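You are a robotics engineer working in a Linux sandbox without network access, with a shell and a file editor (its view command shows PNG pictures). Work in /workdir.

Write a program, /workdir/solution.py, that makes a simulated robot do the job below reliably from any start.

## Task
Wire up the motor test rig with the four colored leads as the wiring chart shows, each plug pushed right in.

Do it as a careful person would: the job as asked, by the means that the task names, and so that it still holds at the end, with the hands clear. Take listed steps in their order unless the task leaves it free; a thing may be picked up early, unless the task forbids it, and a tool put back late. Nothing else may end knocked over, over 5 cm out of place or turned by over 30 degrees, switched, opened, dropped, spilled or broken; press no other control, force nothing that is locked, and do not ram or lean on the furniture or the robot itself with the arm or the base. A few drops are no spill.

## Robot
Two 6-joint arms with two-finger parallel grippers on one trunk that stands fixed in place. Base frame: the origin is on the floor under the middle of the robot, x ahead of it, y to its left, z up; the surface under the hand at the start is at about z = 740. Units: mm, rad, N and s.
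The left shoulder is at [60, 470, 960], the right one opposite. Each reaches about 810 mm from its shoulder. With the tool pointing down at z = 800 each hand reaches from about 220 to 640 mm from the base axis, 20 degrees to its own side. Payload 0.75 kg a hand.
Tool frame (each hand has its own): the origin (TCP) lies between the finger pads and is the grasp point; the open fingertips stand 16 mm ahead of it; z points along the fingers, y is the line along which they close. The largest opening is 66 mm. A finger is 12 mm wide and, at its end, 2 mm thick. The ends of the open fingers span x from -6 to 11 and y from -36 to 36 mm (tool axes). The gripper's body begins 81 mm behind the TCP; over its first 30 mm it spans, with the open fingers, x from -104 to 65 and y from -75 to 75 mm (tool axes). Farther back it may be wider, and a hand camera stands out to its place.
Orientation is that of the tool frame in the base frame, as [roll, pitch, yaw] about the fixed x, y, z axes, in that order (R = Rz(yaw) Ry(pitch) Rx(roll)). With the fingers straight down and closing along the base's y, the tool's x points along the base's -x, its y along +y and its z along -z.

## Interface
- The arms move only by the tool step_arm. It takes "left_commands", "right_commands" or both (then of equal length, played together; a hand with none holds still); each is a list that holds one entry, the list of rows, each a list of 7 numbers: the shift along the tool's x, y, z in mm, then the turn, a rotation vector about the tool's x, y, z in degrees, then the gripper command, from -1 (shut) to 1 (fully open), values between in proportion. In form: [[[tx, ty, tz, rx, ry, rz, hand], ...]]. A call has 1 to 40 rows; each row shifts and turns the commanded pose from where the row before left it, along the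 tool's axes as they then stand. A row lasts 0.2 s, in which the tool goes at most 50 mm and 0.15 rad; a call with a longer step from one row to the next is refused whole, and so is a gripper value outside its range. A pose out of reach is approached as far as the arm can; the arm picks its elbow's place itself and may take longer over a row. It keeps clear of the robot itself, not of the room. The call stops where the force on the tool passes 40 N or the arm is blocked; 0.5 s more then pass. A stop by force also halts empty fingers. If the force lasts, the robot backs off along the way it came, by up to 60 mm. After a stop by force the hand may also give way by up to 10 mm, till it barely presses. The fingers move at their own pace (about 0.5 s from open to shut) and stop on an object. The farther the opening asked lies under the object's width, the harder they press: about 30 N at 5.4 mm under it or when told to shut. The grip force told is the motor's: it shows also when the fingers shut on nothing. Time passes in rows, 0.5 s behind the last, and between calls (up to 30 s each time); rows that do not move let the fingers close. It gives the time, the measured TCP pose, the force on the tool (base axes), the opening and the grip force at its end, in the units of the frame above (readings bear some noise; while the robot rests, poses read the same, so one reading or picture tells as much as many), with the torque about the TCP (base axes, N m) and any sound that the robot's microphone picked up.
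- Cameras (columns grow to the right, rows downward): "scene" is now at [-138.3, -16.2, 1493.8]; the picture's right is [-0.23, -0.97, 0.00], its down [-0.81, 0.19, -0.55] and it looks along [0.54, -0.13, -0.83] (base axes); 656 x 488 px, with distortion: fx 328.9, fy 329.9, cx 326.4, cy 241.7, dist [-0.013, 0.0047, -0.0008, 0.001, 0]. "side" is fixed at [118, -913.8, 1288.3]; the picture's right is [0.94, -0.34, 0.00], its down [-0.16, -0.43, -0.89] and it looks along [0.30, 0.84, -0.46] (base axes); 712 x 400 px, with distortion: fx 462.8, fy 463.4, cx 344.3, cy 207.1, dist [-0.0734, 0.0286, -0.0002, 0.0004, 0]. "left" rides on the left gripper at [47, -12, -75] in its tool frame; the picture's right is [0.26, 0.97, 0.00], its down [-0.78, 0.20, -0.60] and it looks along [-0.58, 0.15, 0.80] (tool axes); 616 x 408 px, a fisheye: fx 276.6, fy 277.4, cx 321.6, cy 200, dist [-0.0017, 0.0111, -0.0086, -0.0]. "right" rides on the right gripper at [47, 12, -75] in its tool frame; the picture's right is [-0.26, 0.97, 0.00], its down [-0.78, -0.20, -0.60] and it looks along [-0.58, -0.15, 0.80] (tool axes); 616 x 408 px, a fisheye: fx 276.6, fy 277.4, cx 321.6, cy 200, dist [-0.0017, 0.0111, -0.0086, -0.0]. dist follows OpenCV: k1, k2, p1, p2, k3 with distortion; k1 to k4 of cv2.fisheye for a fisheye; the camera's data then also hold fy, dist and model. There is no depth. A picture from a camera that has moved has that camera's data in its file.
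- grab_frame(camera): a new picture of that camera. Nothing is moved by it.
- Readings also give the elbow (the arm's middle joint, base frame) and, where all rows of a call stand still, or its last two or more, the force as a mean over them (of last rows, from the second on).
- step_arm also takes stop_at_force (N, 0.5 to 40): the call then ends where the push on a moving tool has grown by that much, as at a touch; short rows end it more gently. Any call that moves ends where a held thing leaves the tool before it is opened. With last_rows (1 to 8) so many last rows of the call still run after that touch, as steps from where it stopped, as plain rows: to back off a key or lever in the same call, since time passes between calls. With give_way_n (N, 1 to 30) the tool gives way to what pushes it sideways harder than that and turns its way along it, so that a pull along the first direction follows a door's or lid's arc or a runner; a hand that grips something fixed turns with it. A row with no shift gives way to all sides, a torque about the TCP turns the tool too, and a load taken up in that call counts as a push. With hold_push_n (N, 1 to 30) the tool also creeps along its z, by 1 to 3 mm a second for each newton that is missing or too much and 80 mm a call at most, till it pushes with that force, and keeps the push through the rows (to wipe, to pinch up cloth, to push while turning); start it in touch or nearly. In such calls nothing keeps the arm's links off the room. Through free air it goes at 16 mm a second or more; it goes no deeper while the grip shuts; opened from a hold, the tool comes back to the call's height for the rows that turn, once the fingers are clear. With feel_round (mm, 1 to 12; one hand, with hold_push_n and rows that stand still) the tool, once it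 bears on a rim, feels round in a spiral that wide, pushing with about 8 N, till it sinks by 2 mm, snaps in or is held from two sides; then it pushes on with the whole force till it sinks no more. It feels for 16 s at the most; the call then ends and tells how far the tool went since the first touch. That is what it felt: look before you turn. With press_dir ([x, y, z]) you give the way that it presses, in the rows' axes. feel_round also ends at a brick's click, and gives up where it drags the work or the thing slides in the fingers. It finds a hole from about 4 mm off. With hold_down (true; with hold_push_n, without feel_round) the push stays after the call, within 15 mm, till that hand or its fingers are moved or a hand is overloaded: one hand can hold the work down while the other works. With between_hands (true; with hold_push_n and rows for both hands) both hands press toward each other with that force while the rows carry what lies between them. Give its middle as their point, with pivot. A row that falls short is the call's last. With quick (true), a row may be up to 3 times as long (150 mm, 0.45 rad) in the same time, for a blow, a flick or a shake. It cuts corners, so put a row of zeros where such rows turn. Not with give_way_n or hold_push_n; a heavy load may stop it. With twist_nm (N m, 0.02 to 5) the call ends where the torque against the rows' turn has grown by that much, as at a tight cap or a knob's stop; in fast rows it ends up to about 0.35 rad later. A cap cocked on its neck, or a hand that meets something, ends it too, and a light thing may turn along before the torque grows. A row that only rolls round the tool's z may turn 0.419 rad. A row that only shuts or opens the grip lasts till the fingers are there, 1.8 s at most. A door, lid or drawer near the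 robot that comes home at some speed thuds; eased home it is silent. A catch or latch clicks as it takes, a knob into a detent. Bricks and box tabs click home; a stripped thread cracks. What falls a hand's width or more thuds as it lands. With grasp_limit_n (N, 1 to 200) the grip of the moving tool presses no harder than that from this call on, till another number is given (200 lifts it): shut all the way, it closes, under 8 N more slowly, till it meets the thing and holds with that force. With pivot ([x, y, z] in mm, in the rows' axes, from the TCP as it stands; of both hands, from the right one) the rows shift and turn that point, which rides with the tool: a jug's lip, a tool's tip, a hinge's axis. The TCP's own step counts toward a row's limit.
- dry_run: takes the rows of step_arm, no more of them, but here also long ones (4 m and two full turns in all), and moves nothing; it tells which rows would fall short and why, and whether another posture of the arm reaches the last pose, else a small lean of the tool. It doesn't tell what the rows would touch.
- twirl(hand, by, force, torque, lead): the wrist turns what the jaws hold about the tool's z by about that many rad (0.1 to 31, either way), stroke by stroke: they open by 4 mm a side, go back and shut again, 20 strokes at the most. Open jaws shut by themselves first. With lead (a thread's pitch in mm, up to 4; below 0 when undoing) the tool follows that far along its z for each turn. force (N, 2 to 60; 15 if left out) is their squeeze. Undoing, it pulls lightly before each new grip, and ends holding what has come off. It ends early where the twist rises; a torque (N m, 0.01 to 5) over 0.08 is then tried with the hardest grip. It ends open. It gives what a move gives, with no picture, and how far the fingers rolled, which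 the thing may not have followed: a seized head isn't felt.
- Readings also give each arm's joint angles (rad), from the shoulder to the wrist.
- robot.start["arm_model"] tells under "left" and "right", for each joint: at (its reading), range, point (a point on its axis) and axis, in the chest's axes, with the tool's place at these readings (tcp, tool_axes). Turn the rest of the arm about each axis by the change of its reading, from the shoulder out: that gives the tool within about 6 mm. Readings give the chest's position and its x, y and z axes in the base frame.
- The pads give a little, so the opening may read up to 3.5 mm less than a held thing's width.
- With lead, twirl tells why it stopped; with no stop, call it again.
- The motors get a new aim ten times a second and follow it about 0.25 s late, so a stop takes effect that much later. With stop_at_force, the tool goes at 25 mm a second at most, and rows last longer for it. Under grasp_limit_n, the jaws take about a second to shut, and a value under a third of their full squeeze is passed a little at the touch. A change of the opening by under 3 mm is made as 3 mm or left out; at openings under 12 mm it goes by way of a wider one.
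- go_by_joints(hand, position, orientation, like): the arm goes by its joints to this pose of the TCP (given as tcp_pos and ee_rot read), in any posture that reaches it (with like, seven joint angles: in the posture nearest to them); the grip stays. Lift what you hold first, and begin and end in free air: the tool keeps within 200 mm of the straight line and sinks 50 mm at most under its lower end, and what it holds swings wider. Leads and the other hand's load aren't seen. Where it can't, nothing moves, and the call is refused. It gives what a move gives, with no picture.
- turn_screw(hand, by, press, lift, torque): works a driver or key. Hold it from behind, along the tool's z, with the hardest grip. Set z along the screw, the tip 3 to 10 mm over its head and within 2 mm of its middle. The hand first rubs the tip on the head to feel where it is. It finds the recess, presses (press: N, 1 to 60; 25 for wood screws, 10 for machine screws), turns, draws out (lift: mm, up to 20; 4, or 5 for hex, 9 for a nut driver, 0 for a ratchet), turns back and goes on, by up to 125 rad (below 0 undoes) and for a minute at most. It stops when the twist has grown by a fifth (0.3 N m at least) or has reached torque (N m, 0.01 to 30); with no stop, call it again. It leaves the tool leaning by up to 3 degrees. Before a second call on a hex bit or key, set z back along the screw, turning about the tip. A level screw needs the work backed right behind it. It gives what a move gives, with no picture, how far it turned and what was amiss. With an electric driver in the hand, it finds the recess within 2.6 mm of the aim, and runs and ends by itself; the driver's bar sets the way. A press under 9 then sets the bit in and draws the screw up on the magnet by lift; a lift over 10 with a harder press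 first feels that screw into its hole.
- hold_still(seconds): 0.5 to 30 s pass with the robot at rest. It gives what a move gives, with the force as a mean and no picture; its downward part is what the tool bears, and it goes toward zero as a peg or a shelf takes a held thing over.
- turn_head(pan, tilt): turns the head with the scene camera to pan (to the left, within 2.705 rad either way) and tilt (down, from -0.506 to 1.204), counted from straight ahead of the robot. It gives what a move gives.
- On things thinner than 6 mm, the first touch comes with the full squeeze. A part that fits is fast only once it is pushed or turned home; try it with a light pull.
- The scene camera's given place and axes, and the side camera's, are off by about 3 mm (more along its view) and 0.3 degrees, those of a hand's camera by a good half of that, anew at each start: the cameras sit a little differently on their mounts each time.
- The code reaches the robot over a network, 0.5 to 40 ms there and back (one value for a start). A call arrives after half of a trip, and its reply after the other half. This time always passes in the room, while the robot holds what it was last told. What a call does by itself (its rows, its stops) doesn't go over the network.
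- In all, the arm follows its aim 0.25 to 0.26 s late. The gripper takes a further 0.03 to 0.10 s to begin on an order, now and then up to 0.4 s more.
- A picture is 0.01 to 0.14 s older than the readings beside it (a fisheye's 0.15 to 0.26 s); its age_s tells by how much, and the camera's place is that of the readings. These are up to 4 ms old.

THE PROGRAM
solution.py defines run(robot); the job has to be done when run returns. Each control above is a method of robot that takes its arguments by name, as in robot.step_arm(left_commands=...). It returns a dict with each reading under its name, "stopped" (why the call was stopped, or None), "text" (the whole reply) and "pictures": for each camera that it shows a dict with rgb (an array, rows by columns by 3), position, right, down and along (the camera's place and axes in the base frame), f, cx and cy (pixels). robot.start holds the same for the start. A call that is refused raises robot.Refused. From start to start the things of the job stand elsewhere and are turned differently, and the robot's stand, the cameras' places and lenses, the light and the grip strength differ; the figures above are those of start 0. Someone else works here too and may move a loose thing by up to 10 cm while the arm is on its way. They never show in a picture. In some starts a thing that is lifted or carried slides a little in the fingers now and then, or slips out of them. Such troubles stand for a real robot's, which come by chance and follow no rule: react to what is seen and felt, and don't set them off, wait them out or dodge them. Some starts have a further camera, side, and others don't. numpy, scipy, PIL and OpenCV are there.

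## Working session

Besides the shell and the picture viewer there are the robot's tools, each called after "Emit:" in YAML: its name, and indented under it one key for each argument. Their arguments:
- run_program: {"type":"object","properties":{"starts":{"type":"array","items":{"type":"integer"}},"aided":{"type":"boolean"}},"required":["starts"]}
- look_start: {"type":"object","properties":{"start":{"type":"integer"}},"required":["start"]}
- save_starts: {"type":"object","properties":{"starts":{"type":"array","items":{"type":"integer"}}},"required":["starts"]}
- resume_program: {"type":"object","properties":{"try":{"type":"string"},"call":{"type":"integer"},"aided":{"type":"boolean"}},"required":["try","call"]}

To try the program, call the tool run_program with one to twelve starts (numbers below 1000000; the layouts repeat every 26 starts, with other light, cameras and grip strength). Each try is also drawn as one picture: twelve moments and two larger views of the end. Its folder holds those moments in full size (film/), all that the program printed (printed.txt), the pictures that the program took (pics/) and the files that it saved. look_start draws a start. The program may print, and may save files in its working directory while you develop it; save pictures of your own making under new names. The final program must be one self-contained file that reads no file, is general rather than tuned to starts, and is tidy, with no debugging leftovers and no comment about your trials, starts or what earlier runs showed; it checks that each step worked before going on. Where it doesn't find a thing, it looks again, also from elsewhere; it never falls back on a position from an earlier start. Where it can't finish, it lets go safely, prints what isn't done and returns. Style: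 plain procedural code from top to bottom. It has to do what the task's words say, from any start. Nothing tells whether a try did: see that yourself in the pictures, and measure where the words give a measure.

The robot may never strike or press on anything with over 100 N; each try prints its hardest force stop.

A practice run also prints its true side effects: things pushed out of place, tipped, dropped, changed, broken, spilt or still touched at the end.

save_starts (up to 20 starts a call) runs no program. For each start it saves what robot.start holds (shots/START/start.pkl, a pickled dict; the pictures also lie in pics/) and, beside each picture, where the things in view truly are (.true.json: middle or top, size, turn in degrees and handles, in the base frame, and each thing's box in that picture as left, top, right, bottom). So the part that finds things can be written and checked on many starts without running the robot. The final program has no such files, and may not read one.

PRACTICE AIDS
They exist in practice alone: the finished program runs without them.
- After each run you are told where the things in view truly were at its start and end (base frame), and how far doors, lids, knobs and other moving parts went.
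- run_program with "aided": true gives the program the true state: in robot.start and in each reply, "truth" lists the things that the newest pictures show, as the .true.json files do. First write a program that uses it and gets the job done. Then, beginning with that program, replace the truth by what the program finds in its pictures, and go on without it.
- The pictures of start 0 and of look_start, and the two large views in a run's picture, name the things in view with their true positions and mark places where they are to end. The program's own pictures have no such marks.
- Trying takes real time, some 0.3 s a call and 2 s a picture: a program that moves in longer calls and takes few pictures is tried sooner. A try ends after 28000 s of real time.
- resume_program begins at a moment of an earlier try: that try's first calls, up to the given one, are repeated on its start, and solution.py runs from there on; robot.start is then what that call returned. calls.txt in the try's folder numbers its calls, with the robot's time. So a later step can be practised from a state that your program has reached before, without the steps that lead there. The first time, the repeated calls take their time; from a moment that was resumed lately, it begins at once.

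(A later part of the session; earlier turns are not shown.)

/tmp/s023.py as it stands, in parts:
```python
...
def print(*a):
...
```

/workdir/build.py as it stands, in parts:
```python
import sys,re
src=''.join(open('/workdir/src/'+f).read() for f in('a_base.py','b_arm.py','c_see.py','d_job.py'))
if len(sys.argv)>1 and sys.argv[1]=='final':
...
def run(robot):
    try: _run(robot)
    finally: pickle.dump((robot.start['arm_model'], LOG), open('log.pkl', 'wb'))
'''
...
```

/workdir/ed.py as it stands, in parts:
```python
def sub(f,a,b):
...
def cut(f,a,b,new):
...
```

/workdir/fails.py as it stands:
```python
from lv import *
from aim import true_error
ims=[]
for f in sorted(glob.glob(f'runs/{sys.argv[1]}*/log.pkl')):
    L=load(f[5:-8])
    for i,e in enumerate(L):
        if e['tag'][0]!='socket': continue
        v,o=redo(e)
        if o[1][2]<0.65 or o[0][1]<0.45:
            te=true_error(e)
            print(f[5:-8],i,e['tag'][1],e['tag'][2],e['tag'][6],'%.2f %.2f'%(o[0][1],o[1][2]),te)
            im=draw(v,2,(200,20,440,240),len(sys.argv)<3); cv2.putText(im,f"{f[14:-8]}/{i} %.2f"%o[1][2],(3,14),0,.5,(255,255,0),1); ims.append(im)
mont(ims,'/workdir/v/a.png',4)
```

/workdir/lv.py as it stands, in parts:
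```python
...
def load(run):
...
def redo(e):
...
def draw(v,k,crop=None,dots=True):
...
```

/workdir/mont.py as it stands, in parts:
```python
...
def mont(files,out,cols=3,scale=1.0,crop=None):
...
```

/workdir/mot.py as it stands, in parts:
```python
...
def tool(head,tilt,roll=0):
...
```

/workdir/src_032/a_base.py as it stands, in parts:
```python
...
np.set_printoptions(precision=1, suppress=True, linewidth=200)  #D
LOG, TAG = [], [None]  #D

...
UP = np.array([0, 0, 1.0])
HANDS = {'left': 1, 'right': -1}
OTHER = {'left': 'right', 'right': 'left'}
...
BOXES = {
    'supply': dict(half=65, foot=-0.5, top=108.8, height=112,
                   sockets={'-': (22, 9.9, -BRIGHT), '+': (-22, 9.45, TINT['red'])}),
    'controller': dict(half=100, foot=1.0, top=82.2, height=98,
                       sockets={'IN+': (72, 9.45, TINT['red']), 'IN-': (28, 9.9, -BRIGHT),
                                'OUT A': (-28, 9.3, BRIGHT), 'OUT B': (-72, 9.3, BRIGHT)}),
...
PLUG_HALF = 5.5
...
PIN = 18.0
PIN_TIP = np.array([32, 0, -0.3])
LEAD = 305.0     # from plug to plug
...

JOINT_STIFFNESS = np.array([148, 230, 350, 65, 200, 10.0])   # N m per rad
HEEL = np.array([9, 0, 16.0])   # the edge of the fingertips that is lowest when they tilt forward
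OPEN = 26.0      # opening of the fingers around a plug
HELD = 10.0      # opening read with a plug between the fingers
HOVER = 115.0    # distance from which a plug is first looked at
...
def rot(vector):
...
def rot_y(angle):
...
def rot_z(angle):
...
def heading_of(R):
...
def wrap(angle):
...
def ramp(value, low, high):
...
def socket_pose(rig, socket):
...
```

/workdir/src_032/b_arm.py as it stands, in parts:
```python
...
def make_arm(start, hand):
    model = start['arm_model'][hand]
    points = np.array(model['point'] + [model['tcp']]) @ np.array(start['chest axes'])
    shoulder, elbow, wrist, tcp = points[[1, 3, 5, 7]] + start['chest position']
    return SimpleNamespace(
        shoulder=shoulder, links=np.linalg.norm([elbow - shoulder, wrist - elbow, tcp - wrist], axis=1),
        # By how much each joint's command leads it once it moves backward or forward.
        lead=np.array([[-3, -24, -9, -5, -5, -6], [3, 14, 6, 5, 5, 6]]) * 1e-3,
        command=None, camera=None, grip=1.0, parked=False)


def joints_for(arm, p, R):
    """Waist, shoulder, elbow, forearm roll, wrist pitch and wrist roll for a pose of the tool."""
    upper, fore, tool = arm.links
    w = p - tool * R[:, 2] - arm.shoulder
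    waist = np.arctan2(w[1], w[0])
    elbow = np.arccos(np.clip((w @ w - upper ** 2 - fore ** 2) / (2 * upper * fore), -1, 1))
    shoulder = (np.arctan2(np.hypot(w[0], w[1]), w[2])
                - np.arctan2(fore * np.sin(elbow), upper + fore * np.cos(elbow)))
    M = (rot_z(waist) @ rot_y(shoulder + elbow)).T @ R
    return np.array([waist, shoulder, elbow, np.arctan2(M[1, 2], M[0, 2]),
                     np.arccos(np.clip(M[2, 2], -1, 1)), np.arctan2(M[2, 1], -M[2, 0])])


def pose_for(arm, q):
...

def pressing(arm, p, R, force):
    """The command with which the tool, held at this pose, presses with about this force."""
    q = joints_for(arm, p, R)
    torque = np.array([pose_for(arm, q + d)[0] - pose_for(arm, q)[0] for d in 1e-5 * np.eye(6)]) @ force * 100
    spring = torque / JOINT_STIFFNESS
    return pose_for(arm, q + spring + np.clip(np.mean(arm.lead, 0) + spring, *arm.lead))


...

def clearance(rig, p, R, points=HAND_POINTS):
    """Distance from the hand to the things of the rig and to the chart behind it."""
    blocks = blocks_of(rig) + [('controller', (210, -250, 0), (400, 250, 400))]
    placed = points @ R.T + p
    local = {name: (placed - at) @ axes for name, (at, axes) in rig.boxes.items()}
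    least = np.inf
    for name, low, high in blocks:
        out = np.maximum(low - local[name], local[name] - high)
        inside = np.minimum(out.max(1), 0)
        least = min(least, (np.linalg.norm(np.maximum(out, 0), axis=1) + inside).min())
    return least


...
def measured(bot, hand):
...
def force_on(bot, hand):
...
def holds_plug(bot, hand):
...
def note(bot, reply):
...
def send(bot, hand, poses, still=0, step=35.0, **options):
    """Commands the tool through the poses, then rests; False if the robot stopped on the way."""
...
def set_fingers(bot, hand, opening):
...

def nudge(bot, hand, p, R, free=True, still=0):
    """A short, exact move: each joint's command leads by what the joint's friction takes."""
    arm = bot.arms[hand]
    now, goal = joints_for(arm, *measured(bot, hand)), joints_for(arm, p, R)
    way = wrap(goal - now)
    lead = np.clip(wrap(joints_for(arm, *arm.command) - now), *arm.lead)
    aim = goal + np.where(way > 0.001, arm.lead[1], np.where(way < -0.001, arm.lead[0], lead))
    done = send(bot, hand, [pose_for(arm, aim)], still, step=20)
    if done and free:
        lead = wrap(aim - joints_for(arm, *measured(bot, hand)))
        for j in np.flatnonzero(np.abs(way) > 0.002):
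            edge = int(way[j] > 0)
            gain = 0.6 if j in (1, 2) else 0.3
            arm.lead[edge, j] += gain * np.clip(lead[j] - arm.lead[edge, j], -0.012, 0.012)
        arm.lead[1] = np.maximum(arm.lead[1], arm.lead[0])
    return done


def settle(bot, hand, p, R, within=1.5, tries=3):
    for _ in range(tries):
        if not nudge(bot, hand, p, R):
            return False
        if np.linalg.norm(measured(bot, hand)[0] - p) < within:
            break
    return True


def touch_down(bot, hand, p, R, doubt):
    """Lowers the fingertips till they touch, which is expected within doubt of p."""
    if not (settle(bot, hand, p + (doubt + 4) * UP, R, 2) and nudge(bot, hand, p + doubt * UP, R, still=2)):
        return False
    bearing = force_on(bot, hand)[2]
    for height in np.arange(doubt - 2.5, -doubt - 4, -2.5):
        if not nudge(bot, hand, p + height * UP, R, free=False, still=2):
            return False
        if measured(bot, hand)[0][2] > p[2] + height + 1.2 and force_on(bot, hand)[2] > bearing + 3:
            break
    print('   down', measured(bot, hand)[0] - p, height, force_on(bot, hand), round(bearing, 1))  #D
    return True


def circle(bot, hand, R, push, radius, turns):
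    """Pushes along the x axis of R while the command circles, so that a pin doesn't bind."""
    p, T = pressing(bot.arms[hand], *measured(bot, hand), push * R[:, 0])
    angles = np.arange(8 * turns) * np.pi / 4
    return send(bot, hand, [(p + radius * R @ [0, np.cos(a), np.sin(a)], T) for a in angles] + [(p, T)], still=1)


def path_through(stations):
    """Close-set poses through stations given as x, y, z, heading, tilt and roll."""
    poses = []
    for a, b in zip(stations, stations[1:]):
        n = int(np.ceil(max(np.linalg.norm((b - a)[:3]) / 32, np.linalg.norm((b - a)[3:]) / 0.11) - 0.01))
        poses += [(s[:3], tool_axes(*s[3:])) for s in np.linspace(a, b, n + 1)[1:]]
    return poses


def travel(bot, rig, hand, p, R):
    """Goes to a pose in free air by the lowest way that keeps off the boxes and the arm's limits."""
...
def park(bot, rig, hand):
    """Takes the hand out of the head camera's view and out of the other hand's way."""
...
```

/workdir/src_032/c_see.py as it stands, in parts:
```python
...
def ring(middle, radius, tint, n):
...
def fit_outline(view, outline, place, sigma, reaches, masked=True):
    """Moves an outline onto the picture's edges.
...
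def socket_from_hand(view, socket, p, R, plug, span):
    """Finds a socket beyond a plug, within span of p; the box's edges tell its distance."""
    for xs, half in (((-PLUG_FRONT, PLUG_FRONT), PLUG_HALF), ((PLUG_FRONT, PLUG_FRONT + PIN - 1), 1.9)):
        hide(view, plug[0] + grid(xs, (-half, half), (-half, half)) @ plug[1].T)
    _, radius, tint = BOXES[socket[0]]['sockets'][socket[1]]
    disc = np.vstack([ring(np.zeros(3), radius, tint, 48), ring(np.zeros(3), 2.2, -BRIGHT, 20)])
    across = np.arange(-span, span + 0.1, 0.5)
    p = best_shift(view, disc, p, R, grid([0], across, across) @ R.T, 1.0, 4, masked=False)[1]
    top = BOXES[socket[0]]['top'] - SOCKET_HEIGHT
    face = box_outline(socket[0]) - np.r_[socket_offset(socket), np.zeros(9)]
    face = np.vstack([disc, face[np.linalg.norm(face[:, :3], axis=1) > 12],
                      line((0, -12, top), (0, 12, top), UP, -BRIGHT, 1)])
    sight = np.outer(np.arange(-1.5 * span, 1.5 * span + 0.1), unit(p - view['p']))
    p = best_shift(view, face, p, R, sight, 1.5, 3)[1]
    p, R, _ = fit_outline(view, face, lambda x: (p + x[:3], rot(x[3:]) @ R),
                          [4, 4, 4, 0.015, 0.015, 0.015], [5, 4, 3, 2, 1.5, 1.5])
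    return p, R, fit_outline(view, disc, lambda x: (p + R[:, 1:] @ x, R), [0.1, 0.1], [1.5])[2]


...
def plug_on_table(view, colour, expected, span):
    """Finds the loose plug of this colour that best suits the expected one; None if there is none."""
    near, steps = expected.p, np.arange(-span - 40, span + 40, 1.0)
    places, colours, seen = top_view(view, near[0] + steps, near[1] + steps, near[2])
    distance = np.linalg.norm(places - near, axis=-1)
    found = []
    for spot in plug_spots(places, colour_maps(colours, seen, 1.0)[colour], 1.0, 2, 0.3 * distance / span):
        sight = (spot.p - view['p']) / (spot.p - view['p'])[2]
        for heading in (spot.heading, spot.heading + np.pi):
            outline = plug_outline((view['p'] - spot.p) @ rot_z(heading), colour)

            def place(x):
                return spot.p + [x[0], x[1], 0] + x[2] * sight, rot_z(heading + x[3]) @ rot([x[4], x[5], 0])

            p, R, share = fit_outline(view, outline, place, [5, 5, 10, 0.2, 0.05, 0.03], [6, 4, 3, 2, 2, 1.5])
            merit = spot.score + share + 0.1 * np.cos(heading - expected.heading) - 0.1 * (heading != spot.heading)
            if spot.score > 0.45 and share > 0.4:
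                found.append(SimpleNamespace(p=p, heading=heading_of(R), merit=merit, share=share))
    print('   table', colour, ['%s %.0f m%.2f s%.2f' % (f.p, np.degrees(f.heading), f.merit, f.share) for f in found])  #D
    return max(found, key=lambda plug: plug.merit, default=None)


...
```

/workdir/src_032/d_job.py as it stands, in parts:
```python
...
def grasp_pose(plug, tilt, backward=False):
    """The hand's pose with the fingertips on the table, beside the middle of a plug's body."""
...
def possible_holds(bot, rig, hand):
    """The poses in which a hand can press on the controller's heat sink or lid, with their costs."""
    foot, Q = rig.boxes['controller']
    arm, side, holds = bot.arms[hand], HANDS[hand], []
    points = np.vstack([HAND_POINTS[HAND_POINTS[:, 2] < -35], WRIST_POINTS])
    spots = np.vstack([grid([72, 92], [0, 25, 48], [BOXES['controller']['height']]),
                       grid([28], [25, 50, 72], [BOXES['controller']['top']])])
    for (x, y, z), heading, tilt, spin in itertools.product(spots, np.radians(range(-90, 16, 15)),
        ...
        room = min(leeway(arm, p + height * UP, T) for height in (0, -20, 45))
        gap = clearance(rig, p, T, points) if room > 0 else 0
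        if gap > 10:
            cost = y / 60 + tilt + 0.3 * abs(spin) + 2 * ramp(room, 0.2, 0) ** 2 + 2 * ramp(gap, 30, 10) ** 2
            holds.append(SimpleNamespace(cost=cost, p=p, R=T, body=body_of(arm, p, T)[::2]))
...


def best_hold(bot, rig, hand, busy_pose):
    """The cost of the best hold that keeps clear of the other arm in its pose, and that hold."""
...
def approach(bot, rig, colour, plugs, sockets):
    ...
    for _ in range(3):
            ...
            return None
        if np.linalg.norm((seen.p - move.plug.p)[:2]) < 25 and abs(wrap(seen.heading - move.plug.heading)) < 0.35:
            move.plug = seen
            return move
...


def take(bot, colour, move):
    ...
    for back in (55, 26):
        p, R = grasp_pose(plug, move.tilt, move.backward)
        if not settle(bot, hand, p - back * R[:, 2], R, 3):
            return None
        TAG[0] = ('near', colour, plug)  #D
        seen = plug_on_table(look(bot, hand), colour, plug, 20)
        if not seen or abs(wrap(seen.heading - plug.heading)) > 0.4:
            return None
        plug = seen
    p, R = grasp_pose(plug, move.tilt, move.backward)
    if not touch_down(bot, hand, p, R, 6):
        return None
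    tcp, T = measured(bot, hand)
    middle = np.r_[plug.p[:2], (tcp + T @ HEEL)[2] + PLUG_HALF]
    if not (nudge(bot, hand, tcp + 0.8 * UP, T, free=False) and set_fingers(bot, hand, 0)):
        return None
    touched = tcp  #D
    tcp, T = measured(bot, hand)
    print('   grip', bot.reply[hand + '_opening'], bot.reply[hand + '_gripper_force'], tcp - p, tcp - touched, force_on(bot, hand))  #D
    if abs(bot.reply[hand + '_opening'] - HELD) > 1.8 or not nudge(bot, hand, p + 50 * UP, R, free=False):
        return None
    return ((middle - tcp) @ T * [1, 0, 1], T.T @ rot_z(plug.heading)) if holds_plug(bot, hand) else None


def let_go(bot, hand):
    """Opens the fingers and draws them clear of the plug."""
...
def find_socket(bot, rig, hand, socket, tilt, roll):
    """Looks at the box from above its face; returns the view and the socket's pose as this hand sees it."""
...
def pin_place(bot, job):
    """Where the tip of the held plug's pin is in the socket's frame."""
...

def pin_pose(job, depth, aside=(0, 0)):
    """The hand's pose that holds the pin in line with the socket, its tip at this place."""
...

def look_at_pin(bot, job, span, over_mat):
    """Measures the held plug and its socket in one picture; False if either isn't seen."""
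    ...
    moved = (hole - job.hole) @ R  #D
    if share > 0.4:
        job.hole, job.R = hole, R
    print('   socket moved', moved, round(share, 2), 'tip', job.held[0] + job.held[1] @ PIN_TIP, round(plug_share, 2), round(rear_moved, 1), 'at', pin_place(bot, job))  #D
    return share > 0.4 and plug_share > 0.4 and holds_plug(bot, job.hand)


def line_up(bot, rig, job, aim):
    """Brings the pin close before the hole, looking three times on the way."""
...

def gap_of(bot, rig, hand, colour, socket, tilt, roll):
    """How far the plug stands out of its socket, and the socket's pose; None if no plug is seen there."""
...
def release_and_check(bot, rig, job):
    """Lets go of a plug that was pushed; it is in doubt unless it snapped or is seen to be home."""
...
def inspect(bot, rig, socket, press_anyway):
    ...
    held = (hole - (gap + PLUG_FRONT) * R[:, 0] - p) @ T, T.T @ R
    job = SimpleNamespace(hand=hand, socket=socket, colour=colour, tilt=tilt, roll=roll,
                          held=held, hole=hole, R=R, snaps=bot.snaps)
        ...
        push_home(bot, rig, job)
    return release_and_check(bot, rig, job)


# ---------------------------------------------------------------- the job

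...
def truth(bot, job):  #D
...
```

```bash
cd /workdir
cat ed.py; cat > e1.py <<'E'
from ed import *
A,B,C,D='a_base.py','b_arm.py','c_see.py','d_job.py'
sub(A,"PIN_TIP = np.array([32, 0, -0.3])","PIN_TIP = np.array([33.3, 0, -0.3])")
sub(A,"JOINT_STIFFNESS = np.array([148, 230, 350, 65, 200, 10.0])   # N m per rad\n",
"""JOINT_STIFFNESS = np.array([148, 230, 350, 65, 200, 10.0])   # N m per rad
# By how much each joint's command leads it once it moves backward or forward, with the arm drawn in.
JOINT_LEAD = np.array([[-3, 7.5, -6.5, -2, -5, -2], [3, 18.5, 6.5, 2, 1, 2]]) * 1e-3
""")
cut(B,"        shoulder=shoulder, links=","def joints_for","""        shoulder=shoulder, links=np.linalg.norm([elbow - shoulder, wrist - elbow, tcp - wrist], axis=1),
        lead=JOINT_LEAD.copy(), command=None, camera=None, grip=1.0, parked=False)


""")
cut(B,"def pressing(","def clearance",'''def leads_at(arm, q):
    """The joints' leads in a posture: the shoulder's sag and friction grow as the arm reaches out."""
    out = arm.links[:2] @ np.sin([q[1], q[1] + q[2]])
    return arm.lead - np.outer([87e-6 * out, 17e-6 * out], np.eye(6)[1])


def spring_for(arm, q, force):
    """By how much the joints' commands have to be wound up for a force at the tool."""
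    levers = np.array([pose_for(arm, q + d)[0] - pose_for(arm, q)[0] for d in 1e-5 * np.eye(6)]) * 100
    return levers @ force / JOINT_STIFFNESS


def pressing(arm, p, R, force):
    """The command with which the tool, held at this pose, presses with about this force."""
    q = joints_for(arm, p, R)
    leads, spring = leads_at(arm, q), spring_for(arm, q, force)
    return pose_for(arm, q + spring + np.clip(np.mean(leads, 0) + spring, *leads))


def leeway(arm, p, R):
    """How far a pose is from the arm's limits and its singular postures; below 0 it won't do."""
    q = joints_for(arm, p, R)
    reach = np.linalg.norm(p - arm.links[2] * R[:, 2] - arm.shoulder)
    return min((arm.links[0] + arm.links[1] - 14 - reach) / 100, (reach - 190) / 100,
               1.35 - q[1], q[4] - 0.2, 2.0 - q[4], 1.6 - abs(q[3]), 2.9 - abs(q[5]))


''')
cut(B,"def nudge(","def settle",'''def nudge(bot, hand, p, R, free=True, still=0):
    """A short, exact move: each joint's command leads by what its friction takes, as learnt in free air."""
    arm = bot.arms[hand]
    now, goal = joints_for(arm, *measured(bot, hand)), joints_for(arm, p, R)
    way, (low, high) = wrap(goal - now), leads_at(arm, goal)
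    resting = np.clip(wrap(joints_for(arm, *arm.command) - now), 0.85 * low + 0.15 * high, 0.15 * low + 0.85 * high)
    lead = np.where(way > 0.001, high, np.where(way < -0.001, low, resting))
    done = send(bot, hand, [pose_for(arm, goal + lead)], still, step=20)
    if done and free:
        short = np.clip(wrap(goal - joints_for(arm, *measured(bot, hand))), -0.015, 0.015)
        arm.lead += short * (np.abs(way) > 0.001) * np.where([way < 0, way > 0], 0.75, 0.5)
        arm.lead = np.clip(arm.lead, JOINT_LEAD - 0.018, JOINT_LEAD + 0.018)
        half = np.diff(JOINT_LEAD, axis=0)[0] / 2
        spread = np.clip(np.diff(arm.lead, axis=0)[0] / 2 - half, -LEAD_SPREAD, LEAD_SPREAD)
        arm.lead = np.mean(arm.lead, 0) + np.outer([-1, 1], half + spread)
    NUDGES.append((hand, free, way, wrap(goal - joints_for(arm, *measured(bot, hand))), measured(bot, hand)[0] - p, arm.lead - JOINT_LEAD))  #D
    return done


''')
sub(A,"HEEL = np","LEAD_SPREAD = np.array([1.5, 7, 3, 2, 2, 2]) * 1e-3\nHEEL = np")
sub(A,"LOG, TAG = [], [None]  #D","LOG, TAG, NUDGES = [], [None], []  #D")
sub(B,"    bearing = force_on(bot, hand)[2]\n","    bearing = min(force_on(bot, hand)[2], 5)\n")
cut(B,"def circle(","def path_through",'''def press_through(bot, hand, poses, force):
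    """Leads the tool through close-set poses while it presses with a force."""
    arm = bot.arms[hand]
    track = np.array([joints_for(arm, *pose) for pose in poses])
    low, high = leads_at(arm, track[0])
    leads = (high + low) / 2 + (high - low) / 2 * np.tanh(np.diff(track, axis=0) / 0.0006)
    aims = track + np.vstack([leads[:1], leads]) + spring_for(arm, track[0], force)
    return send(bot, hand, [pose_for(arm, aim) for aim in aims], step=45)


''')
sub(C,"[5, 5, 10, 0.2, 0.05, 0.03]","[5, 5, span / 5, 0.2, 0.05, 0.03]")
sub(C,"found.append(SimpleNamespace(p=p, heading=heading_of(R), merit=merit, share=share))","found.append(SimpleNamespace(p=p, heading=heading_of(R), sight=sight, merit=merit, share=share))")
sub(C,"ring(np.zeros(3), radius, tint, 48)","ring(np.zeros(3), radius, 2 * tint, 48)")
sub(D,"""        if np.linalg.norm((seen.p - move.plug.p)[:2]) < 25 and abs(wrap(seen.heading - move.plug.heading)) < 0.35:
""","""        as_planned = np.linalg.norm((seen.p - move.plug.p)[:2]) < 25 and abs(wrap(seen.heading - move.plug.heading)) < 0.35
        if as_planned and leeway(bot.arms[move.hand], *grasp_pose(seen, move.tilt, move.backward)) > -0.02:
""")
cut(D,"    p, R = grasp_pose(plug, move.tilt, move.backward)\n    if not touch_down","def let_go",'''    p, R = grasp_pose(plug, move.tilt, move.backward)
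    if not touch_down(bot, hand, p, R, 8):
        return None
    # The table's height tells how far along the line of sight the plug lies.
    tcp, T = measured(bot, hand)
    height = (tcp + T @ HEEL)[2] + PLUG_HALF
    plug.p = np.r_[(plug.p + 0.6 * (height - plug.p[2]) * plug.sight)[:2], height]
    p, R = grasp_pose(plug, move.tilt, move.backward)
    if not (nudge(bot, hand, p + 6 * UP, R) and nudge(bot, hand, p + 3 * UP, R)
            and settle(bot, hand, p + 0.3 * UP, R, 1.5, 2) and set_fingers(bot, hand, 0)):
        return None
    touched = tcp  #D
    tcp, T = measured(bot, hand)
    print('   grip', bot.reply[hand + '_opening'], bot.reply[hand + '_gripper_force'], tcp - p, tcp - touched, force_on(bot, hand))  #D
    if abs(bot.reply[hand + '_opening'] - HELD) > 1.8 or not nudge(bot, hand, p + 50 * UP, R, free=False):
        return None
    return ((plug.p - tcp) @ T * [1, 0, 1], T.T @ rot_z(plug.heading)) if holds_plug(bot, hand) else None


''')
sub(D,"        gap = clearance(rig, p, T, points) if room > 0 else 0","        gap = clearance(rig, p, T, points) if room > 0.08 else 0")
sub(D,"2 * ramp(room, 0.2, 0) ** 2 + 2 * ramp(gap, 30, 10) ** 2","2 * ramp(room, 0.3, 0.08) ** 2 + 2 * ramp(gap, 30, 10) ** 2")
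cut(D,"def pin_pose(","def look_at_pin",'''def pin_pose(job, depth, aside=(0, 0), pitch=0.0, yaw=0.0):
    """The hand's pose that holds the pin at this depth, in line with the socket or leaning about its mouth."""
    lean = job.R @ rot([0, pitch, yaw])
    T = lean @ rot_y(-0.02) @ rot([job.roll, 0, 0]) @ job.held[1].T
    tip = job.hole + job.R @ [depth / 2, *aside] + lean[:, 0] * depth / 2
    return tip - T @ (job.held[0] + job.held[1] @ PIN_TIP), T


''')
cut(D,"def line_up(","def gap_of",'''def has_room(bot, rig, job, depth):
    """Whether the hand can hold the pin at this depth; the rig is known as the head camera sees it."""
    p, T = pin_pose(job, depth)
    hole, R = socket_pose(rig, job.socket)
    return (leeway(bot.arms[job.hand], p, T) > -0.05
            and clearance(rig, hole + R @ job.R.T @ (p - job.hole), R @ job.R.T @ T) > 0)


def line_up(bot, rig, job, stage):
    """Brings the pin close before the hole in three stages with a look at each; a failed look goes one back."""
    for attempt in range(7):
        depth, span = ((-70, 14), (-22, 6), (-8, 3))[stage]
        # From afar, the socket shows between the fingers only with the hand a little to the side.
        aside = job.aim + [HANDS[job.hand] * (depth + 8) * (0.22, 0.22, 0.3, 0.12)[attempt % 4], 0]
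        if not (has_room(bot, rig, job, depth) and has_room(bot, rig, job, 12)):
            print('   strained')  #D
            return False
        if not all(nudge(bot, job.hand, *pin_pose(job, depth - back, aside)) for back in (6, 0)):
            return False
        seen = look_at_pin(bot, job, span, stage == 0)
        if not holds_plug(bot, job.hand) or seen and stage == 2:
            return seen
        stage = stage + 1 if seen else max(stage - 1, 0)
    return False


def feed_pin(bot, job):
    """Feeds the pin gently till it meets resistance; True if it seems to be in the hole by then."""
    hand = job.hand
    for depth in (-5.5, -4.2, -3.4, -2.6):
        if not nudge(bot, hand, *pin_pose(job, depth, job.aim)):
            return False
        if depth > -5 and np.linalg.norm(pin_place(bot, job)[1:] - job.aim) < 0.7:
            break
    note(bot, bot.robot.hold_still(seconds=0.5))
    rest = force_on(bot, hand)
    trace = [str(pin_place(bot, job))]  #D
    for depth in np.arange(1.5, 14, 2):
        if not nudge(bot, hand, *pin_pose(job, depth, job.aim), free=False, still=2):
            return False
        trace.append('%.1f:%.0f' % (pin_place(bot, job)[0], (force_on(bot, hand) - rest) @ job.R[:, 0]))  #D
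        if (rest - force_on(bot, hand)) @ job.R[:, 0] > 4.5 and pin_place(bot, job)[0] < depth - 1.5:
            break
    print('     in', job.aim, ' '.join(trace), pin_place(bot, job), truth(bot, job))  #D
    return pin_place(bot, job)[0] > 2.5


def draw_back(bot, job):
    depth, *aside = pin_place(bot, job)
    for back in (0, 4, 9, 15):
        nudge(bot, job.hand, *pin_pose(job, depth - back, aside), free=False)


def hold_controller(bot, rig, job):
    """Presses with the other hand's shut fingers on top of the controller, if it can."""
    hand, (p, T) = OTHER[job.hand], measured(bot, job.hand)
    arm = bot.arms[hand]
    job.hold = hold = best_hold(bot, rig, hand, (p + 8 * job.R[:, 0], T))[1]
    if not hold:
        return
    arm.grip = -0.9
    if travel(bot, rig, hand, hold.p + 45 * UP, hold.R) and touch_down(bot, hand, hold.p, hold.R, 16):
        for force in (12, 21):
            send(bot, hand, [pressing(arm, *measured(bot, hand), -force * UP)], still=2, step=5)
    print('   hold', round(hold.cost, 1), round(min(hold.gap, 99)), measured(bot, hand)[0] - hold.p, force_on(bot, hand), round(np.arccos(-hold.R[2, 2]), 2))  #D


def free_controller(bot, rig, job):
    if job.hold:
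        nudge(bot, OTHER[job.hand], job.hold.p + 45 * UP, job.hold.R, free=False)
        park(bot, rig, OTHER[job.hand])


def rock(bot, job, push):
    """Pushes the plug while the hand rocks about the pin, so that the pin doesn't bind."""
    depth = pin_place(bot, job)[0]
    poses = [pin_pose(job, depth, job.aim, 0.045 * np.sin(a)) for a in np.linspace(0, 2 * np.pi, 13)]
    return press_through(bot, job.hand, poses, push * job.R[:, 0])


def push_home(bot, rig, job):
    """Pushes the plug, harder whenever it sticks, till it snaps; False if its pin isn't in the hole."""
    if job.socket[0] == 'controller' and not job.hold and bot.snaps == job.snaps:
        hold_controller(bot, rig, job)
    push = 5
    for _ in range(20):
        depth = pin_place(bot, job)[0]
        giving_way = depth > PIN + 6 or abs(pin_place(bot, job)[1]) > 10
        if bot.snaps > job.snaps or giving_way or push > (25 if depth > 7.5 else 9) or not rock(bot, job, push):
            break
        print('     push', push, pin_place(bot, job), force_on(bot, job.hand) @ job.R, truth(bot, job))  #D
        job.aim = np.clip((job.aim + pin_place(bot, job)[1:]) / 2, (-10, -1.2), (10, 1.2))
        push += 2 * (pin_place(bot, job)[0] < depth + 1)
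    send(bot, job.hand, [pressing(bot.arms[job.hand], *measured(bot, job.hand), np.zeros(3))])
    return bot.snaps > job.snaps or pin_place(bot, job)[0] > 7.5


def make_job(bot, hand, colour, socket, tilt, roll, held, hole, R):
    return SimpleNamespace(hand=hand, colour=colour, socket=socket, tilt=tilt, roll=roll, held=held,
                           hole=hole, R=R, aim=np.zeros(2), hold=None, snaps=bot.snaps)


def plug_in(bot, rig, colour, move, held):
    """Carries the held plug to its socket and pushes it in; returns the job if the pin is in."""
    found = find_socket(bot, rig, move.hand, move.socket, move.tilt, move.roll)
    if not found or not holds_plug(bot, move.hand):
        return None
    job = make_job(bot, move.hand, colour, move.socket, move.tilt, move.roll, held, *found[1:])
    p, T = pin_pose(job, -80, (-14 * HANDS[job.hand], 0))
    entered, stage = False, 0
    if send(bot, job.hand, [(p + 70 * UP, T), (p, T)]):
        for attempt, aim in enumerate([(0, 0.3), (0, 0.9), (0, -0.3), (0, 0.3), (0.8, 0.5), (-0.8, 0.5), (0, 1.5), (0, -0.9)]):
            job.aim = np.array(aim)
            if not line_up(bot, rig, job, stage):
                draw_back(bot, job)
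                break
            promising = feed_pin(bot, job)
            entered = promising and push_home(bot, rig, job)
            if entered:
                break
            draw_back(bot, job)
            stage = 0 if promising or attempt % 3 == 2 else 2
    free_controller(bot, rig, job)
    return job if entered else None


''')
cut(D,"    job = SimpleNamespace(hand=hand, socket=socket, colour=colour, tilt=tilt","    return release_and_check(bot, rig, job)\n\n\n# ---",'''    job = make_job(bot, hand, colour, socket, tilt, roll, held, hole, R)
    if holds_plug(bot, hand):
        job.aim = pin_place(bot, job)[1:]
        if gap < 2.5:
            rock(bot, job, 7)
        else:
            push_home(bot, rig, job)
            free_controller(bot, rig, job)
''')
E
python e1.py && sed -i "s/pickle.dump((robot.start\['arm_model'\], LOG), open('log.pkl', 'wb'))/pickle.dump((robot.start['arm_model'], LOG), open('log.pkl', 'wb')); pickle.dump(NUDGES, open('nudges.pkl', 'wb'))/" build.py && python fails.py 032 n | cut -c1-120; cat plan_test.py
```

```text
def sub(f,a,b):
    s=open('/workdir/src/'+f).read(); assert s.count(a)==1,(f,a,s.count(a)); open('/workdir/src/'+f,'w').write(s.replace(a,b))
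def cut(f,a,b,new):
    s=open('/workdir/src/'+f).read(); i=s.index(a); j=s.index(b,i); open('/workdir/src/'+f,'w').write(s[:i]+new+s[j:])
032_start1 15 red ('supply', '+') 6 0.72 0.49 (array([-19. ,  -6.4,  -8. ]), 1.0, 2)
032_start1 16 red ('supply', '+') 3 0.72 0.12 (array([-2.2,  0.9,  0. ]), 1.0, 2)
032_start1 32 blue ('controller', 'OUT B') 6 0.72 0.26 (array([-16.9,  -6. ,  -2. ]), 0.0, 2)
032_start1 43 blue ('controller', 'OUT B') 6 0.80 0.17 (array([-17.9,  -6.1,  -1.4]), 0.0, 3)
032_start21 21 blue ('controller', 'OUT B') 14 0.85 0.46 (array([-66. ,  -0.2,  -7. ]), -1.0, 2)
032_start21 38 blue ('controller', 'OUT B') 3 0.73 0.09 (array([-20.1,  -2. ,   3.7]), -1.0, 13)
032_start21 46 blue ('controller', 'OUT B') 3 0.28 0.71 (array([-13.4,   4.4,   2.3]), -1.0, -13)
032_start3 22 red ('controller', 'IN+') 14 0.79 0.59 (array([-60.1,  -1.3,   6.2]), 2.0, 8)
032_start3 24 red ('controller', 'IN+') 3 0.88 0.19 (array([-13.1,  -8.6,  -0.1]), -1.0, -6)
032_start3 45 blue ('motor', 'M1') 14 0.73 0.62 (array([-64.4,   8.2,  -3.4]), 0.0, 3)
032_start3 46 blue ('motor', 'M1') 6 0.81 0.39 (array([-24.6,  -0.3,   4.3]), -1.0, 14)
032_start5 37 blue ('controller', 'OUT B') 6 0.83 0.25 (array([-19.7,   3. ,   1.6]), -3.0, 3)
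032_start6 26 yellow ('motor', 'M2') 14 0.80 0.38 (array([-65.4,   4.4,  -2.9]), 0.0, 4)
import sys,time; sys.path.insert(0,'/tmp')
from h import *
import builtins
W={'red':[SOCKETS[1],SOCKETS[2]],'black':[SOCKETS[0],SOCKETS[3]],'yellow':[SOCKETS[4],SOCKETS[7]],'blue':[SOCKETS[5],SOCKETS[6]]}
def go(s):
    st=pickle.load(open(f'shots/{s}/start.pkl','rb')); bot=SimpleNamespace(arms={h:make_arm(st,h) for h in HANDS}); rig=rig_of(s)
    rig.wiring=W; rig.holds={}; rig.mishaps=[]; rig.relayed=None; rig.failures=dict.fromkeys(TINT,0); c0=rig.boxes['controller'][0]
    places=np.stack(np.meshgrid(np.arange(170,640,2.),np.arange(-600,600,2.),[745.5],indexing='ij'),-1)[:,:,0]
    cl=(places[...,0]<222)|(abs(places[...,1]-c0[1])>380)
    for n,(p,R) in rig.boxes.items():
        l=(places-p)@R; cl|=(l[...,0]>-4)&(abs(l[...,1])<BOXES[n]['half']+4)
    rig.map=SimpleNamespace(places=places,clutter=cl*1.,lane=max(272,c0[0]-215))
    loose={c:[SimpleNamespace(p=np.array(t['centre'],float),heading=np.radians(t['yaw']+90)) for t in cam0.truth(s) if t['name']==c+' plug'] for c in W}
    o=[]; t0=time.time()
    def drag(tail,to,L=LEAD):
        d=tail.p-to; d[2]=0; n=np.linalg.norm(d)
        if n>L: tail.p=np.r_[(to+d/n*L)[:2],745.5]; tail.heading=np.arctan2(d[1],d[0])
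    for _ in range(14):
        loose={c:p for c,p in loose.items() if p}
        if not loose: break
        c=choose_lead(rig,loose); plugs=loose[c]; sockets=free_sockets(rig,c)
        way,far=max((np.linalg.norm(q.p-socket_pose(rig,k)[0]),k) for q in plugs for k in sockets); afar=len(sockets)==2 and way>LEAD+35
        m=plan_move(bot,rig,c,plugs,{k:ways_to_plug_in(bot,rig,k) for k in ([far] if afar else sockets)})
        if not m: o.append(c[:3]+':NONE'); rig.failures[c]+=1; continue
        rig.relayed=c if m.lay_at else None
        rest=[q for q in plugs if q is not m.plug]; cov='!' if covered(rig,m.plug.p)>.5 else ''
        if m.lay_at: path=[m.plug.p,m.lay_at.p]; loose[c]=rest+[m.lay_at]; o.append(f'{c[:3]}{cov}>{m.hand[0]}'+'b'*m.backward+'(%d,%d,%d)'%(*m.lay_at.p[:2],np.degrees(m.lay_at.heading)))
        else:
            p,R=socket_pose(rig,m.socket); path=[m.plug.p]+([np.array([rig.map.lane,c0[1]+LEAD*np.sign(p[1]-c0[1]),800])] if afar else [])+[p-15*R[:,0]]
            h=''
            if m.socket[0]=='controller':
                hc,hold=best_hold(bot,rig,OTHER[m.hand],seat_pose(p,R,m.tilt,m.roll)); h='H%.0f'%hc if hold else 'U'
            o.append(f'{m.socket[1].replace("OUT ","")}{cov}:{m.hand[0]}{m.cost:.0f}{h}'); loose[c]=rest; rig.filled.append(m.socket)
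        for a,b in zip(path,path[1:]):
            for x in np.linspace(a,b,30):
                for q in rest: drag(q,x)
    builtins.print(s,'%d'%c0[1],' '.join(o),'%.0fs'%(time.time()-t0),flush=True)
for s in map(int,sys.argv[1:]): go(s)
```

```bash
cd /workdir && python - <<'E'
from lv import *
ims=[]
for s,i in ((5,37),(6,26),(1,43),(0,6)):
    e=load(f'032_start{s}')[i]; v,o=redo(e); d=v['dbg'][-1]
    print(s,i,'w',np.round(d['w0'][::3],1),'\n  r',d['r'][::3], (o[1][0]-e['tag'][3])@o[1][1])
    u=d['u'].mean(0).astype(int); ims+= [draw(v,6,(u[0]-35,u[1]-35,u[0]+35,u[1]+35),k) for k in (0,1)]
mont(ims,'/workdir/v/a.png',4)
E
```

```text
5 37 w [0.  0.  0.  0.  0.  0.  0.  0.  1.  1.  0.  0.  0.1 0.  0.  0.  1.  1.  0.  0.  1.  0.  0. ] 
  r [ 1.5  0.1  1.5 -1.4 -1.5 -1.5 -1.5 -1.4 -0.   1.   1.5 -1.3 -1.1  1.5 -1.5  1.5  1.3 -1.3 -1.5 -1.5  0.5  1.5  1.5] [-3.8 -0.1 -0.2]
6 26 w [0. 0. 1. 1. 1. 1. 1. 1. 1. 1. 0. 0. 0. 0. 0. 0. 1. 1. 0. 1. 1. 0. 0.] 
  r [ 1.5  0.2  0.2  0.8  1.3  1.3  0.9  0.2 -0.5 -1.1 -1.5 -1.5 -1.5 -1.5 -1.5  1.3 -0.6  1.3  1.5  0.7 -1.3 -1.5 -1.5] [11.5  2.3  1. ]
1 43 w [0.  0.  0.4 0.  0.  0.  0.  0.  0.  0.1 0.8 0.  0.  0.  0.6 0.  1.  0.  0.  0.  0.  0.  1. ] 
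  r [-1.5  1.2 -0.1 -1.5 -1.5 -0.   0.5 -1.5  0.3 -1.1 -0.5 -1.5 -0.9 -1.4 -1.2  1.5 -0.1  1.5  1.2 -0.8 -1.5  1.5 -0.1] [-9.9 -4.7  9. ]
0 6 w [0.  0.  0.  0.  1.  1.  1.  1.  1.  1.  1.  0.5 1.  0.  0.  0.  0.  1.  1.  1.  0.  0.  0. ] 
  r [-1.  -1.5  0.5 -0.5  0.   0.   0.1  0.3  0.3 -0.1 -0.5 -0.5 -0.7 -0.8  1.5 -1.5  0.8 -0.3 -0.2 -0.6 -1.4 -1.4 -0. ] [-0.1  0.7  1.9]
```

View /workdir/v/a.png

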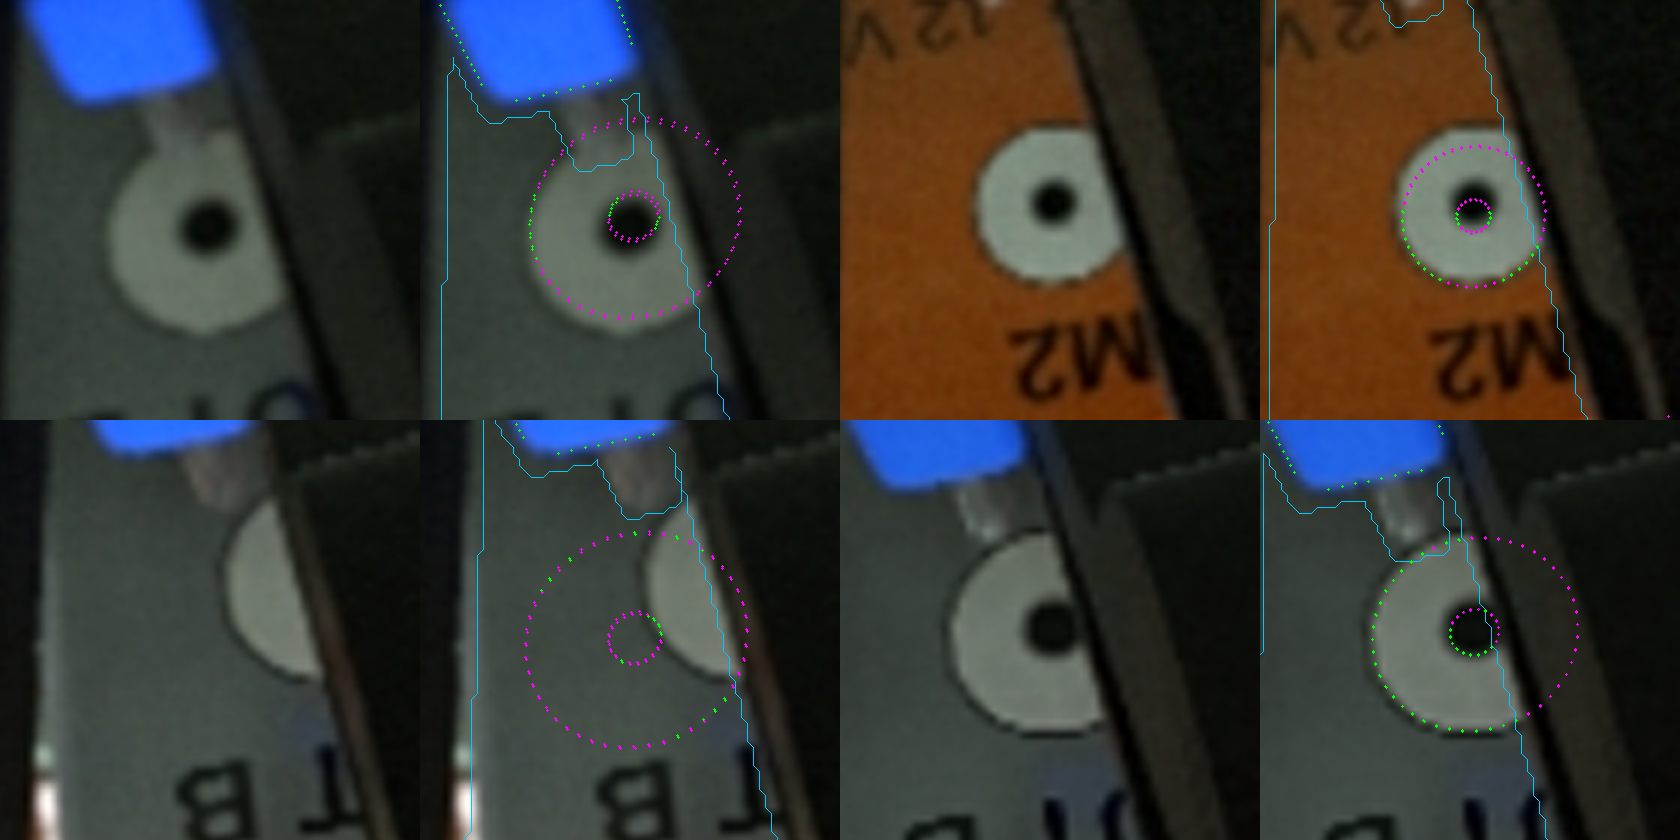

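```bash
cd /workdir && cat > e2.py <<'E'
from ed import *
C='c_see.py'
sub(C,"    return p, R, fit_outline(view, disc, lambda x: (p + R[:, 1:] @ x, R), [0.1, 0.1], [1.5])[2]","    return fit_outline(view, disc, lambda x: (p + R[:, 1:] @ x, R), [1, 1], [3, 2, 1.5, 1.5])")
E
cat >> aim2.py <<'E'
for span in (14,6,3):
  for box in BOXES:
    R=[r for r in rows if r[2]==span and r[3]>.6 and r[9][0]==box and abs(r[4][0])<30]
    print('##',span,box,len(R),np.mean([r[4] for r in R],0),np.round(np.std([r[4] for r in R],0),2).tolist())
E
python aim2.py 032 | grep '##' > /tmp/a1; python e2.py; python aim2.py 032 | grep '##' | paste /tmp/a1 -;  python fails.py 032 n | cut -c1-120
```

```text
## 14 supply 16 [-0.7 -0.7  0.2] [0.98, 0.96, 0.77]	## 14 supply 16 [-0.7 -0.7  0.2] [0.98, 0.95, 0.75]
## 14 controller 37 [-0.8 -0.2 -0.1] [2.59, 1.48, 2.4]	## 14 controller 39 [-0.4 -0.2 -0.4] [2.97, 1.51, 2.7]
## 14 motor 21 [-1.1  1.5  2.2] [4.26, 1.68, 3.79]	## 14 motor 22 [-1.9  1.5  2.3] [5.4, 1.65, 3.75]
## 6 supply 13 [-0.7 -0.5  0.1] [1.13, 0.37, 0.37]	## 6 supply 13 [-0.7 -0.5  0.1] [1.13, 0.37, 0.39]
## 6 controller 36 [ 0.5 -0.2 -0.3] [2.51, 0.68, 1.72]	## 6 controller 38 [ 0.7 -0.3 -0.4] [2.56, 0.82, 1.8]
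## 6 motor 15 [-0.3  1.   0.4] [1.72, 1.08, 0.77]	## 6 motor 16 [ 0.3  0.8 -0.1] [3.0, 1.19, 2.37]
## 3 supply 13 [-0.5 -0.6  0.3] [1.07, 0.43, 0.49]	## 3 supply 13 [-0.5 -0.6  0.3] [1.07, 0.43, 0.52]
## 3 controller 35 [ 0.5 -0.1 -0.4] [1.33, 0.6, 0.81]	## 3 controller 35 [ 0.5 -0.1 -0.3] [1.33, 0.6, 0.84]
## 3 motor 15 [0.4 0.6 0.3] [2.01, 0.88, 0.74]	## 3 motor 15 [0.4 0.6 0.3] [2.01, 0.88, 0.81]
032_start1 15 red ('supply', '+') 6 0.72 0.53 (array([-19. ,  -6.4,  -8. ]), 1.0, 2)
032_start1 16 red ('supply', '+') 3 0.72 0.10 (array([-2.2,  0.9,  0. ]), 1.0, 2)
032_start1 43 blue ('controller', 'OUT B') 6 0.80 0.17 (array([-17.9,  -6.1,  -1.4]), 0.0, 3)
032_start21 38 blue ('controller', 'OUT B') 3 0.73 0.44 (array([-20.1,  -2. ,   3.7]), -1.0, 13)
032_start21 46 blue ('controller', 'OUT B') 3 0.28 0.83 (array([-13.4,   4.4,   2.3]), -1.0, -13)
032_start3 24 red ('controller', 'IN+') 3 0.88 0.19 (array([-13.1,  -8.6,  -0.1]), -1.0, -6)
032_start3 45 blue ('motor', 'M1') 14 0.73 0.62 (array([-64.4,   8.2,  -3.4]), 0.0, 3)
032_start3 46 blue ('motor', 'M1') 6 0.81 0.61 (array([-24.6,  -0.3,   4.3]), -1.0, 14)
032_start6 26 yellow ('motor', 'M2') 14 0.80 0.61 (array([-65.4,   4.4,  -2.9]), 0.0, 4)
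```

```bash
cd /workdir && sed -i 's/    if share > 0.4:\n        job.hole/XX/' src/d_job.py && python - <<'E'
from ed import *
D='d_job.py'
sub(D,"    if share > 0.4:\n        job.hole, job.R","    if share > 0.55:\n        job.hole, job.R")
sub(D,"    return share > 0.4 and plug_share > 0.4 and","    return share > 0.55 and plug_share > 0.4 and")
E
ls /tmp/h.py && cp /tmp/h.py h_backup.py; (python plan_test.py $(seq 0 12) > /tmp/p1 2>&1 &  python plan_test.py $(seq 13 25) > /tmp/p2 2>&1; wait); cat /tmp/p1 /tmp/p2
```

```text
/tmp/h.py
0 -95 B:r3H6 M1:r2 M2:r2 A:r4U IN+:l2H1 +:r5 bla>r(350,20,29) -:l1 IN-:r5U 6s
1 -84 IN+:l1H1 +:r3 B:r3H4 M1:r1 bla>rb(270,0,29) -:l1 IN-:l4H2 yel>l(270,-40,-59) M2:r2 A:r4U 5s
2 -5 B:r1H2 M1:r2 IN+:l2H3 +:l3 yel>l(390,0,0) M2:r1 A:r2H4 bla>r(390,40,29) -:l1 IN-:l2H5 12s
3 1 B:r4H2 M1:r1 IN+:l2H2 +:l2 yel>l(370,-20,-29) M2:r1 A:r2H4 bla>r(350,20,29) -:l1 IN-:l2H3 7s
4 -90 M1:r1 B:r9H4 +:l2 IN+:l2H1 yel>l(310,0,-29) M2:r1 A:r4U bla>rb(310,0,29) -:l1 IN-:r4U 10s
5 -7 IN+:l1H2 +:l2 bla>r(390,0,0) -:l1 IN-:l3H5 B:r1H2 M1:r2 yel>l(350,-20,-29) M2:r1 A:r2H3 12s
6 -51 B:r3H5 M1:r1 M2:r4 A:r4U +:l5 red!>r(410,-40,-29) IN+:l2H2 bla>r(410,0,0) -:l1 IN-:l5H4 9s
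7 -42 M1:r1 B:r3H5 red>r(450,-40,-29) IN+:l2H2 +:l2 yel>l(350,-20,-29) M2:r1 A:r4U bla>r(350,20,29) -:l1 IN-:l5H2 13s
8 11 blu>l(430,-40,-29) B:r2H2 M1:r1 IN+:l2H3 +:l2 bla>r(350,20,29) -:l1 IN-:l3H7 yel>l(410,0,0) M2:r1 A!:r2H3 16s
9 55 B:r1H1 M1:r1 IN+:l3H2 +:l3 yel>l(290,0,-29) M2:r1 A:r2H2 bla>rb(290,0,29) -:l2 IN-:l2H3 9s
10 39 M1:r1 B:r1H2 IN+:l2H3 +:l2 yel>l(390,0,0) M2:r1 A:r3H3 bla>r(350,20,29) -:l1 IN-:l4U 10s
11 -3 IN+:l2H3 +:l2 B:r2H2 M1:r1 bla>r(390,0,0) -:l1 IN-:l2H4 yel>l(350,-20,-29) M2:r1 A:r3H5 11s
12 -98 IN+:l3H1 +:r4 B:r4H6 M1:r1 yel>l(350,-20,-29) M2:r1 A:r4U bla!>r(350,20,29) -:l1 IN-:r5U 6s
13 -49 IN+:l2H2 +:l2 bla>r(390,-20,0) -:l1 IN-:l4H3 M1:r1 B!:r2H2 yel>l(330,-20,-29) M2:r1 A:r3H3 10s
14 0 B:r1H2 M1:r1 yel>l(390,0,0) M2:r1 A:r3H5 IN+:l2H4 +:l2 bla>r(370,20,29) -:l2 IN-:l4H8 13s
15 1 B:r2H3 M1:r1 IN+:l2H3 +:l2 bla>r(330,20,29) -:l1 IN-:l3H6 yel>l(370,-20,-29) M2:r1 A:r4H7 8s
16 0 IN+:l2H4 +:l2 bla>r(410,0,0) -:l1 IN-:l3H6 B:r1H2 M1:r1 yel>l(390,0,0) M2:r1 A:r3H6 10s
17 -58 IN+:l2H2 +:l2 bla>r(330,20,29) -:l1 IN-:l6H4 B:r3H4 M1:r1 yel>l(330,-20,-29) M2:r1 A:r4U 10s
18 46 B:r3H1 M1:r1 yel>l(310,-60,-59) M2:r1 A:r2H2 IN+:l3H4 +:l2 bla>r(410,60,29) -:l1 IN-:l4U 8s
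19 102 M1:r1 B:r3H1 IN+:l3H5 +:l3 yel>l(370,-20,-29) M2:r1 A:l6U -:l2 IN-:l4U 3s
20 9 B:r1H2 M1:r1 IN+:l2H3 +:l2 yel>l(390,0,0) M2:r1 A:r2H4 bla>r(350,20,29) -:l1 IN-:l3H4 8s
21 -62 M1:r1 B:r4H7 +:l2 red>r(430,-40,-29) IN+:l3H2 M2:r1 A:r4U bla>r(350,20,29) -:l1 bla>r(410,-60,-29) IN-:r4U 16s
22 2 IN+:l1H2 +:l2 M1:r3 B:r1H2 yel>l(410,0,0) M2:r1 A:r2H3 bla>r(350,20,29) -:l1 IN-:l2H3 8s
23 50 IN+:l2H3 +:l3 blu>l(430,0,0) B:r2H2 M1:r1 bla>r(390,0,0) -:l1 IN-:l4U yel>l(390,0,0) M2:r1 A:r5H2 14s
24 52 IN+:l4H8 +:l3 B:r3H2 M1:r1 bla>r(370,20,29) -:l1 IN-:l4U yel>l(350,-20,-29) M2:r1 A:r6H3 10s
25 -15 IN+:l2H3 +:l2 M1:r1 B:r2H2 bla>r(350,20,29) -:l1 IN-:l3H5 yel>l(310,0,-29) M2:r1 A:r2H3 10s
```

```bash
cd /workdir && cat > exp/a.py <<'E'
COUNT = [0]; LIMIT = 120
_push_home = push_home
def push_home(bot, rig, job):
    COUNT[0] += 1; job.kind = (COUNT[0] + int(bot.robot.start['left_tcp_pos'][0])) % 3
    print('   kind', job.kind, job.socket[1], job.hand)
    return _push_home(bot, rig, job)
_rock = rock
def rock(bot, job, push):
    kind = getattr(job, 'kind', 0); depth = pin_place(bot, job)[0]
    if kind == 0: return _rock(bot, job, push)
    if kind == 1:
        A = np.linspace(0, 2 * np.pi, 13)
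        poses = [pin_pose(job, depth, job.aim, 0.03 * np.sin(a), 0.02 * np.sin(2 * a)) for a in A]
        return press_through(bot, job.hand, poses, push * job.R[:, 0])
    p, T = pressing(bot.arms[job.hand], *pin_pose(job, depth, job.aim + (0, -1.5)), (push - 2) * job.R[:, 0])
    return send(bot, job.hand, [(p + 6 * job.R @ [0, np.cos(a), np.sin(a)], T) for a in np.arange(1, 13) * np.pi / 4] + [(p, T)])
_survey = survey
def survey(bot, rig):
    if bot.reply['t'] > LIMIT: raise bot.robot.Refused('enough')
    return _survey(bot, rig)
E
sed -i 's/LIMIT = 120/LIMIT = 60/' exp/a.py; python build.py exp/a.py; python -c "import ast;ast.parse(open('solution.py').read())"
```

```text
(no output)
```

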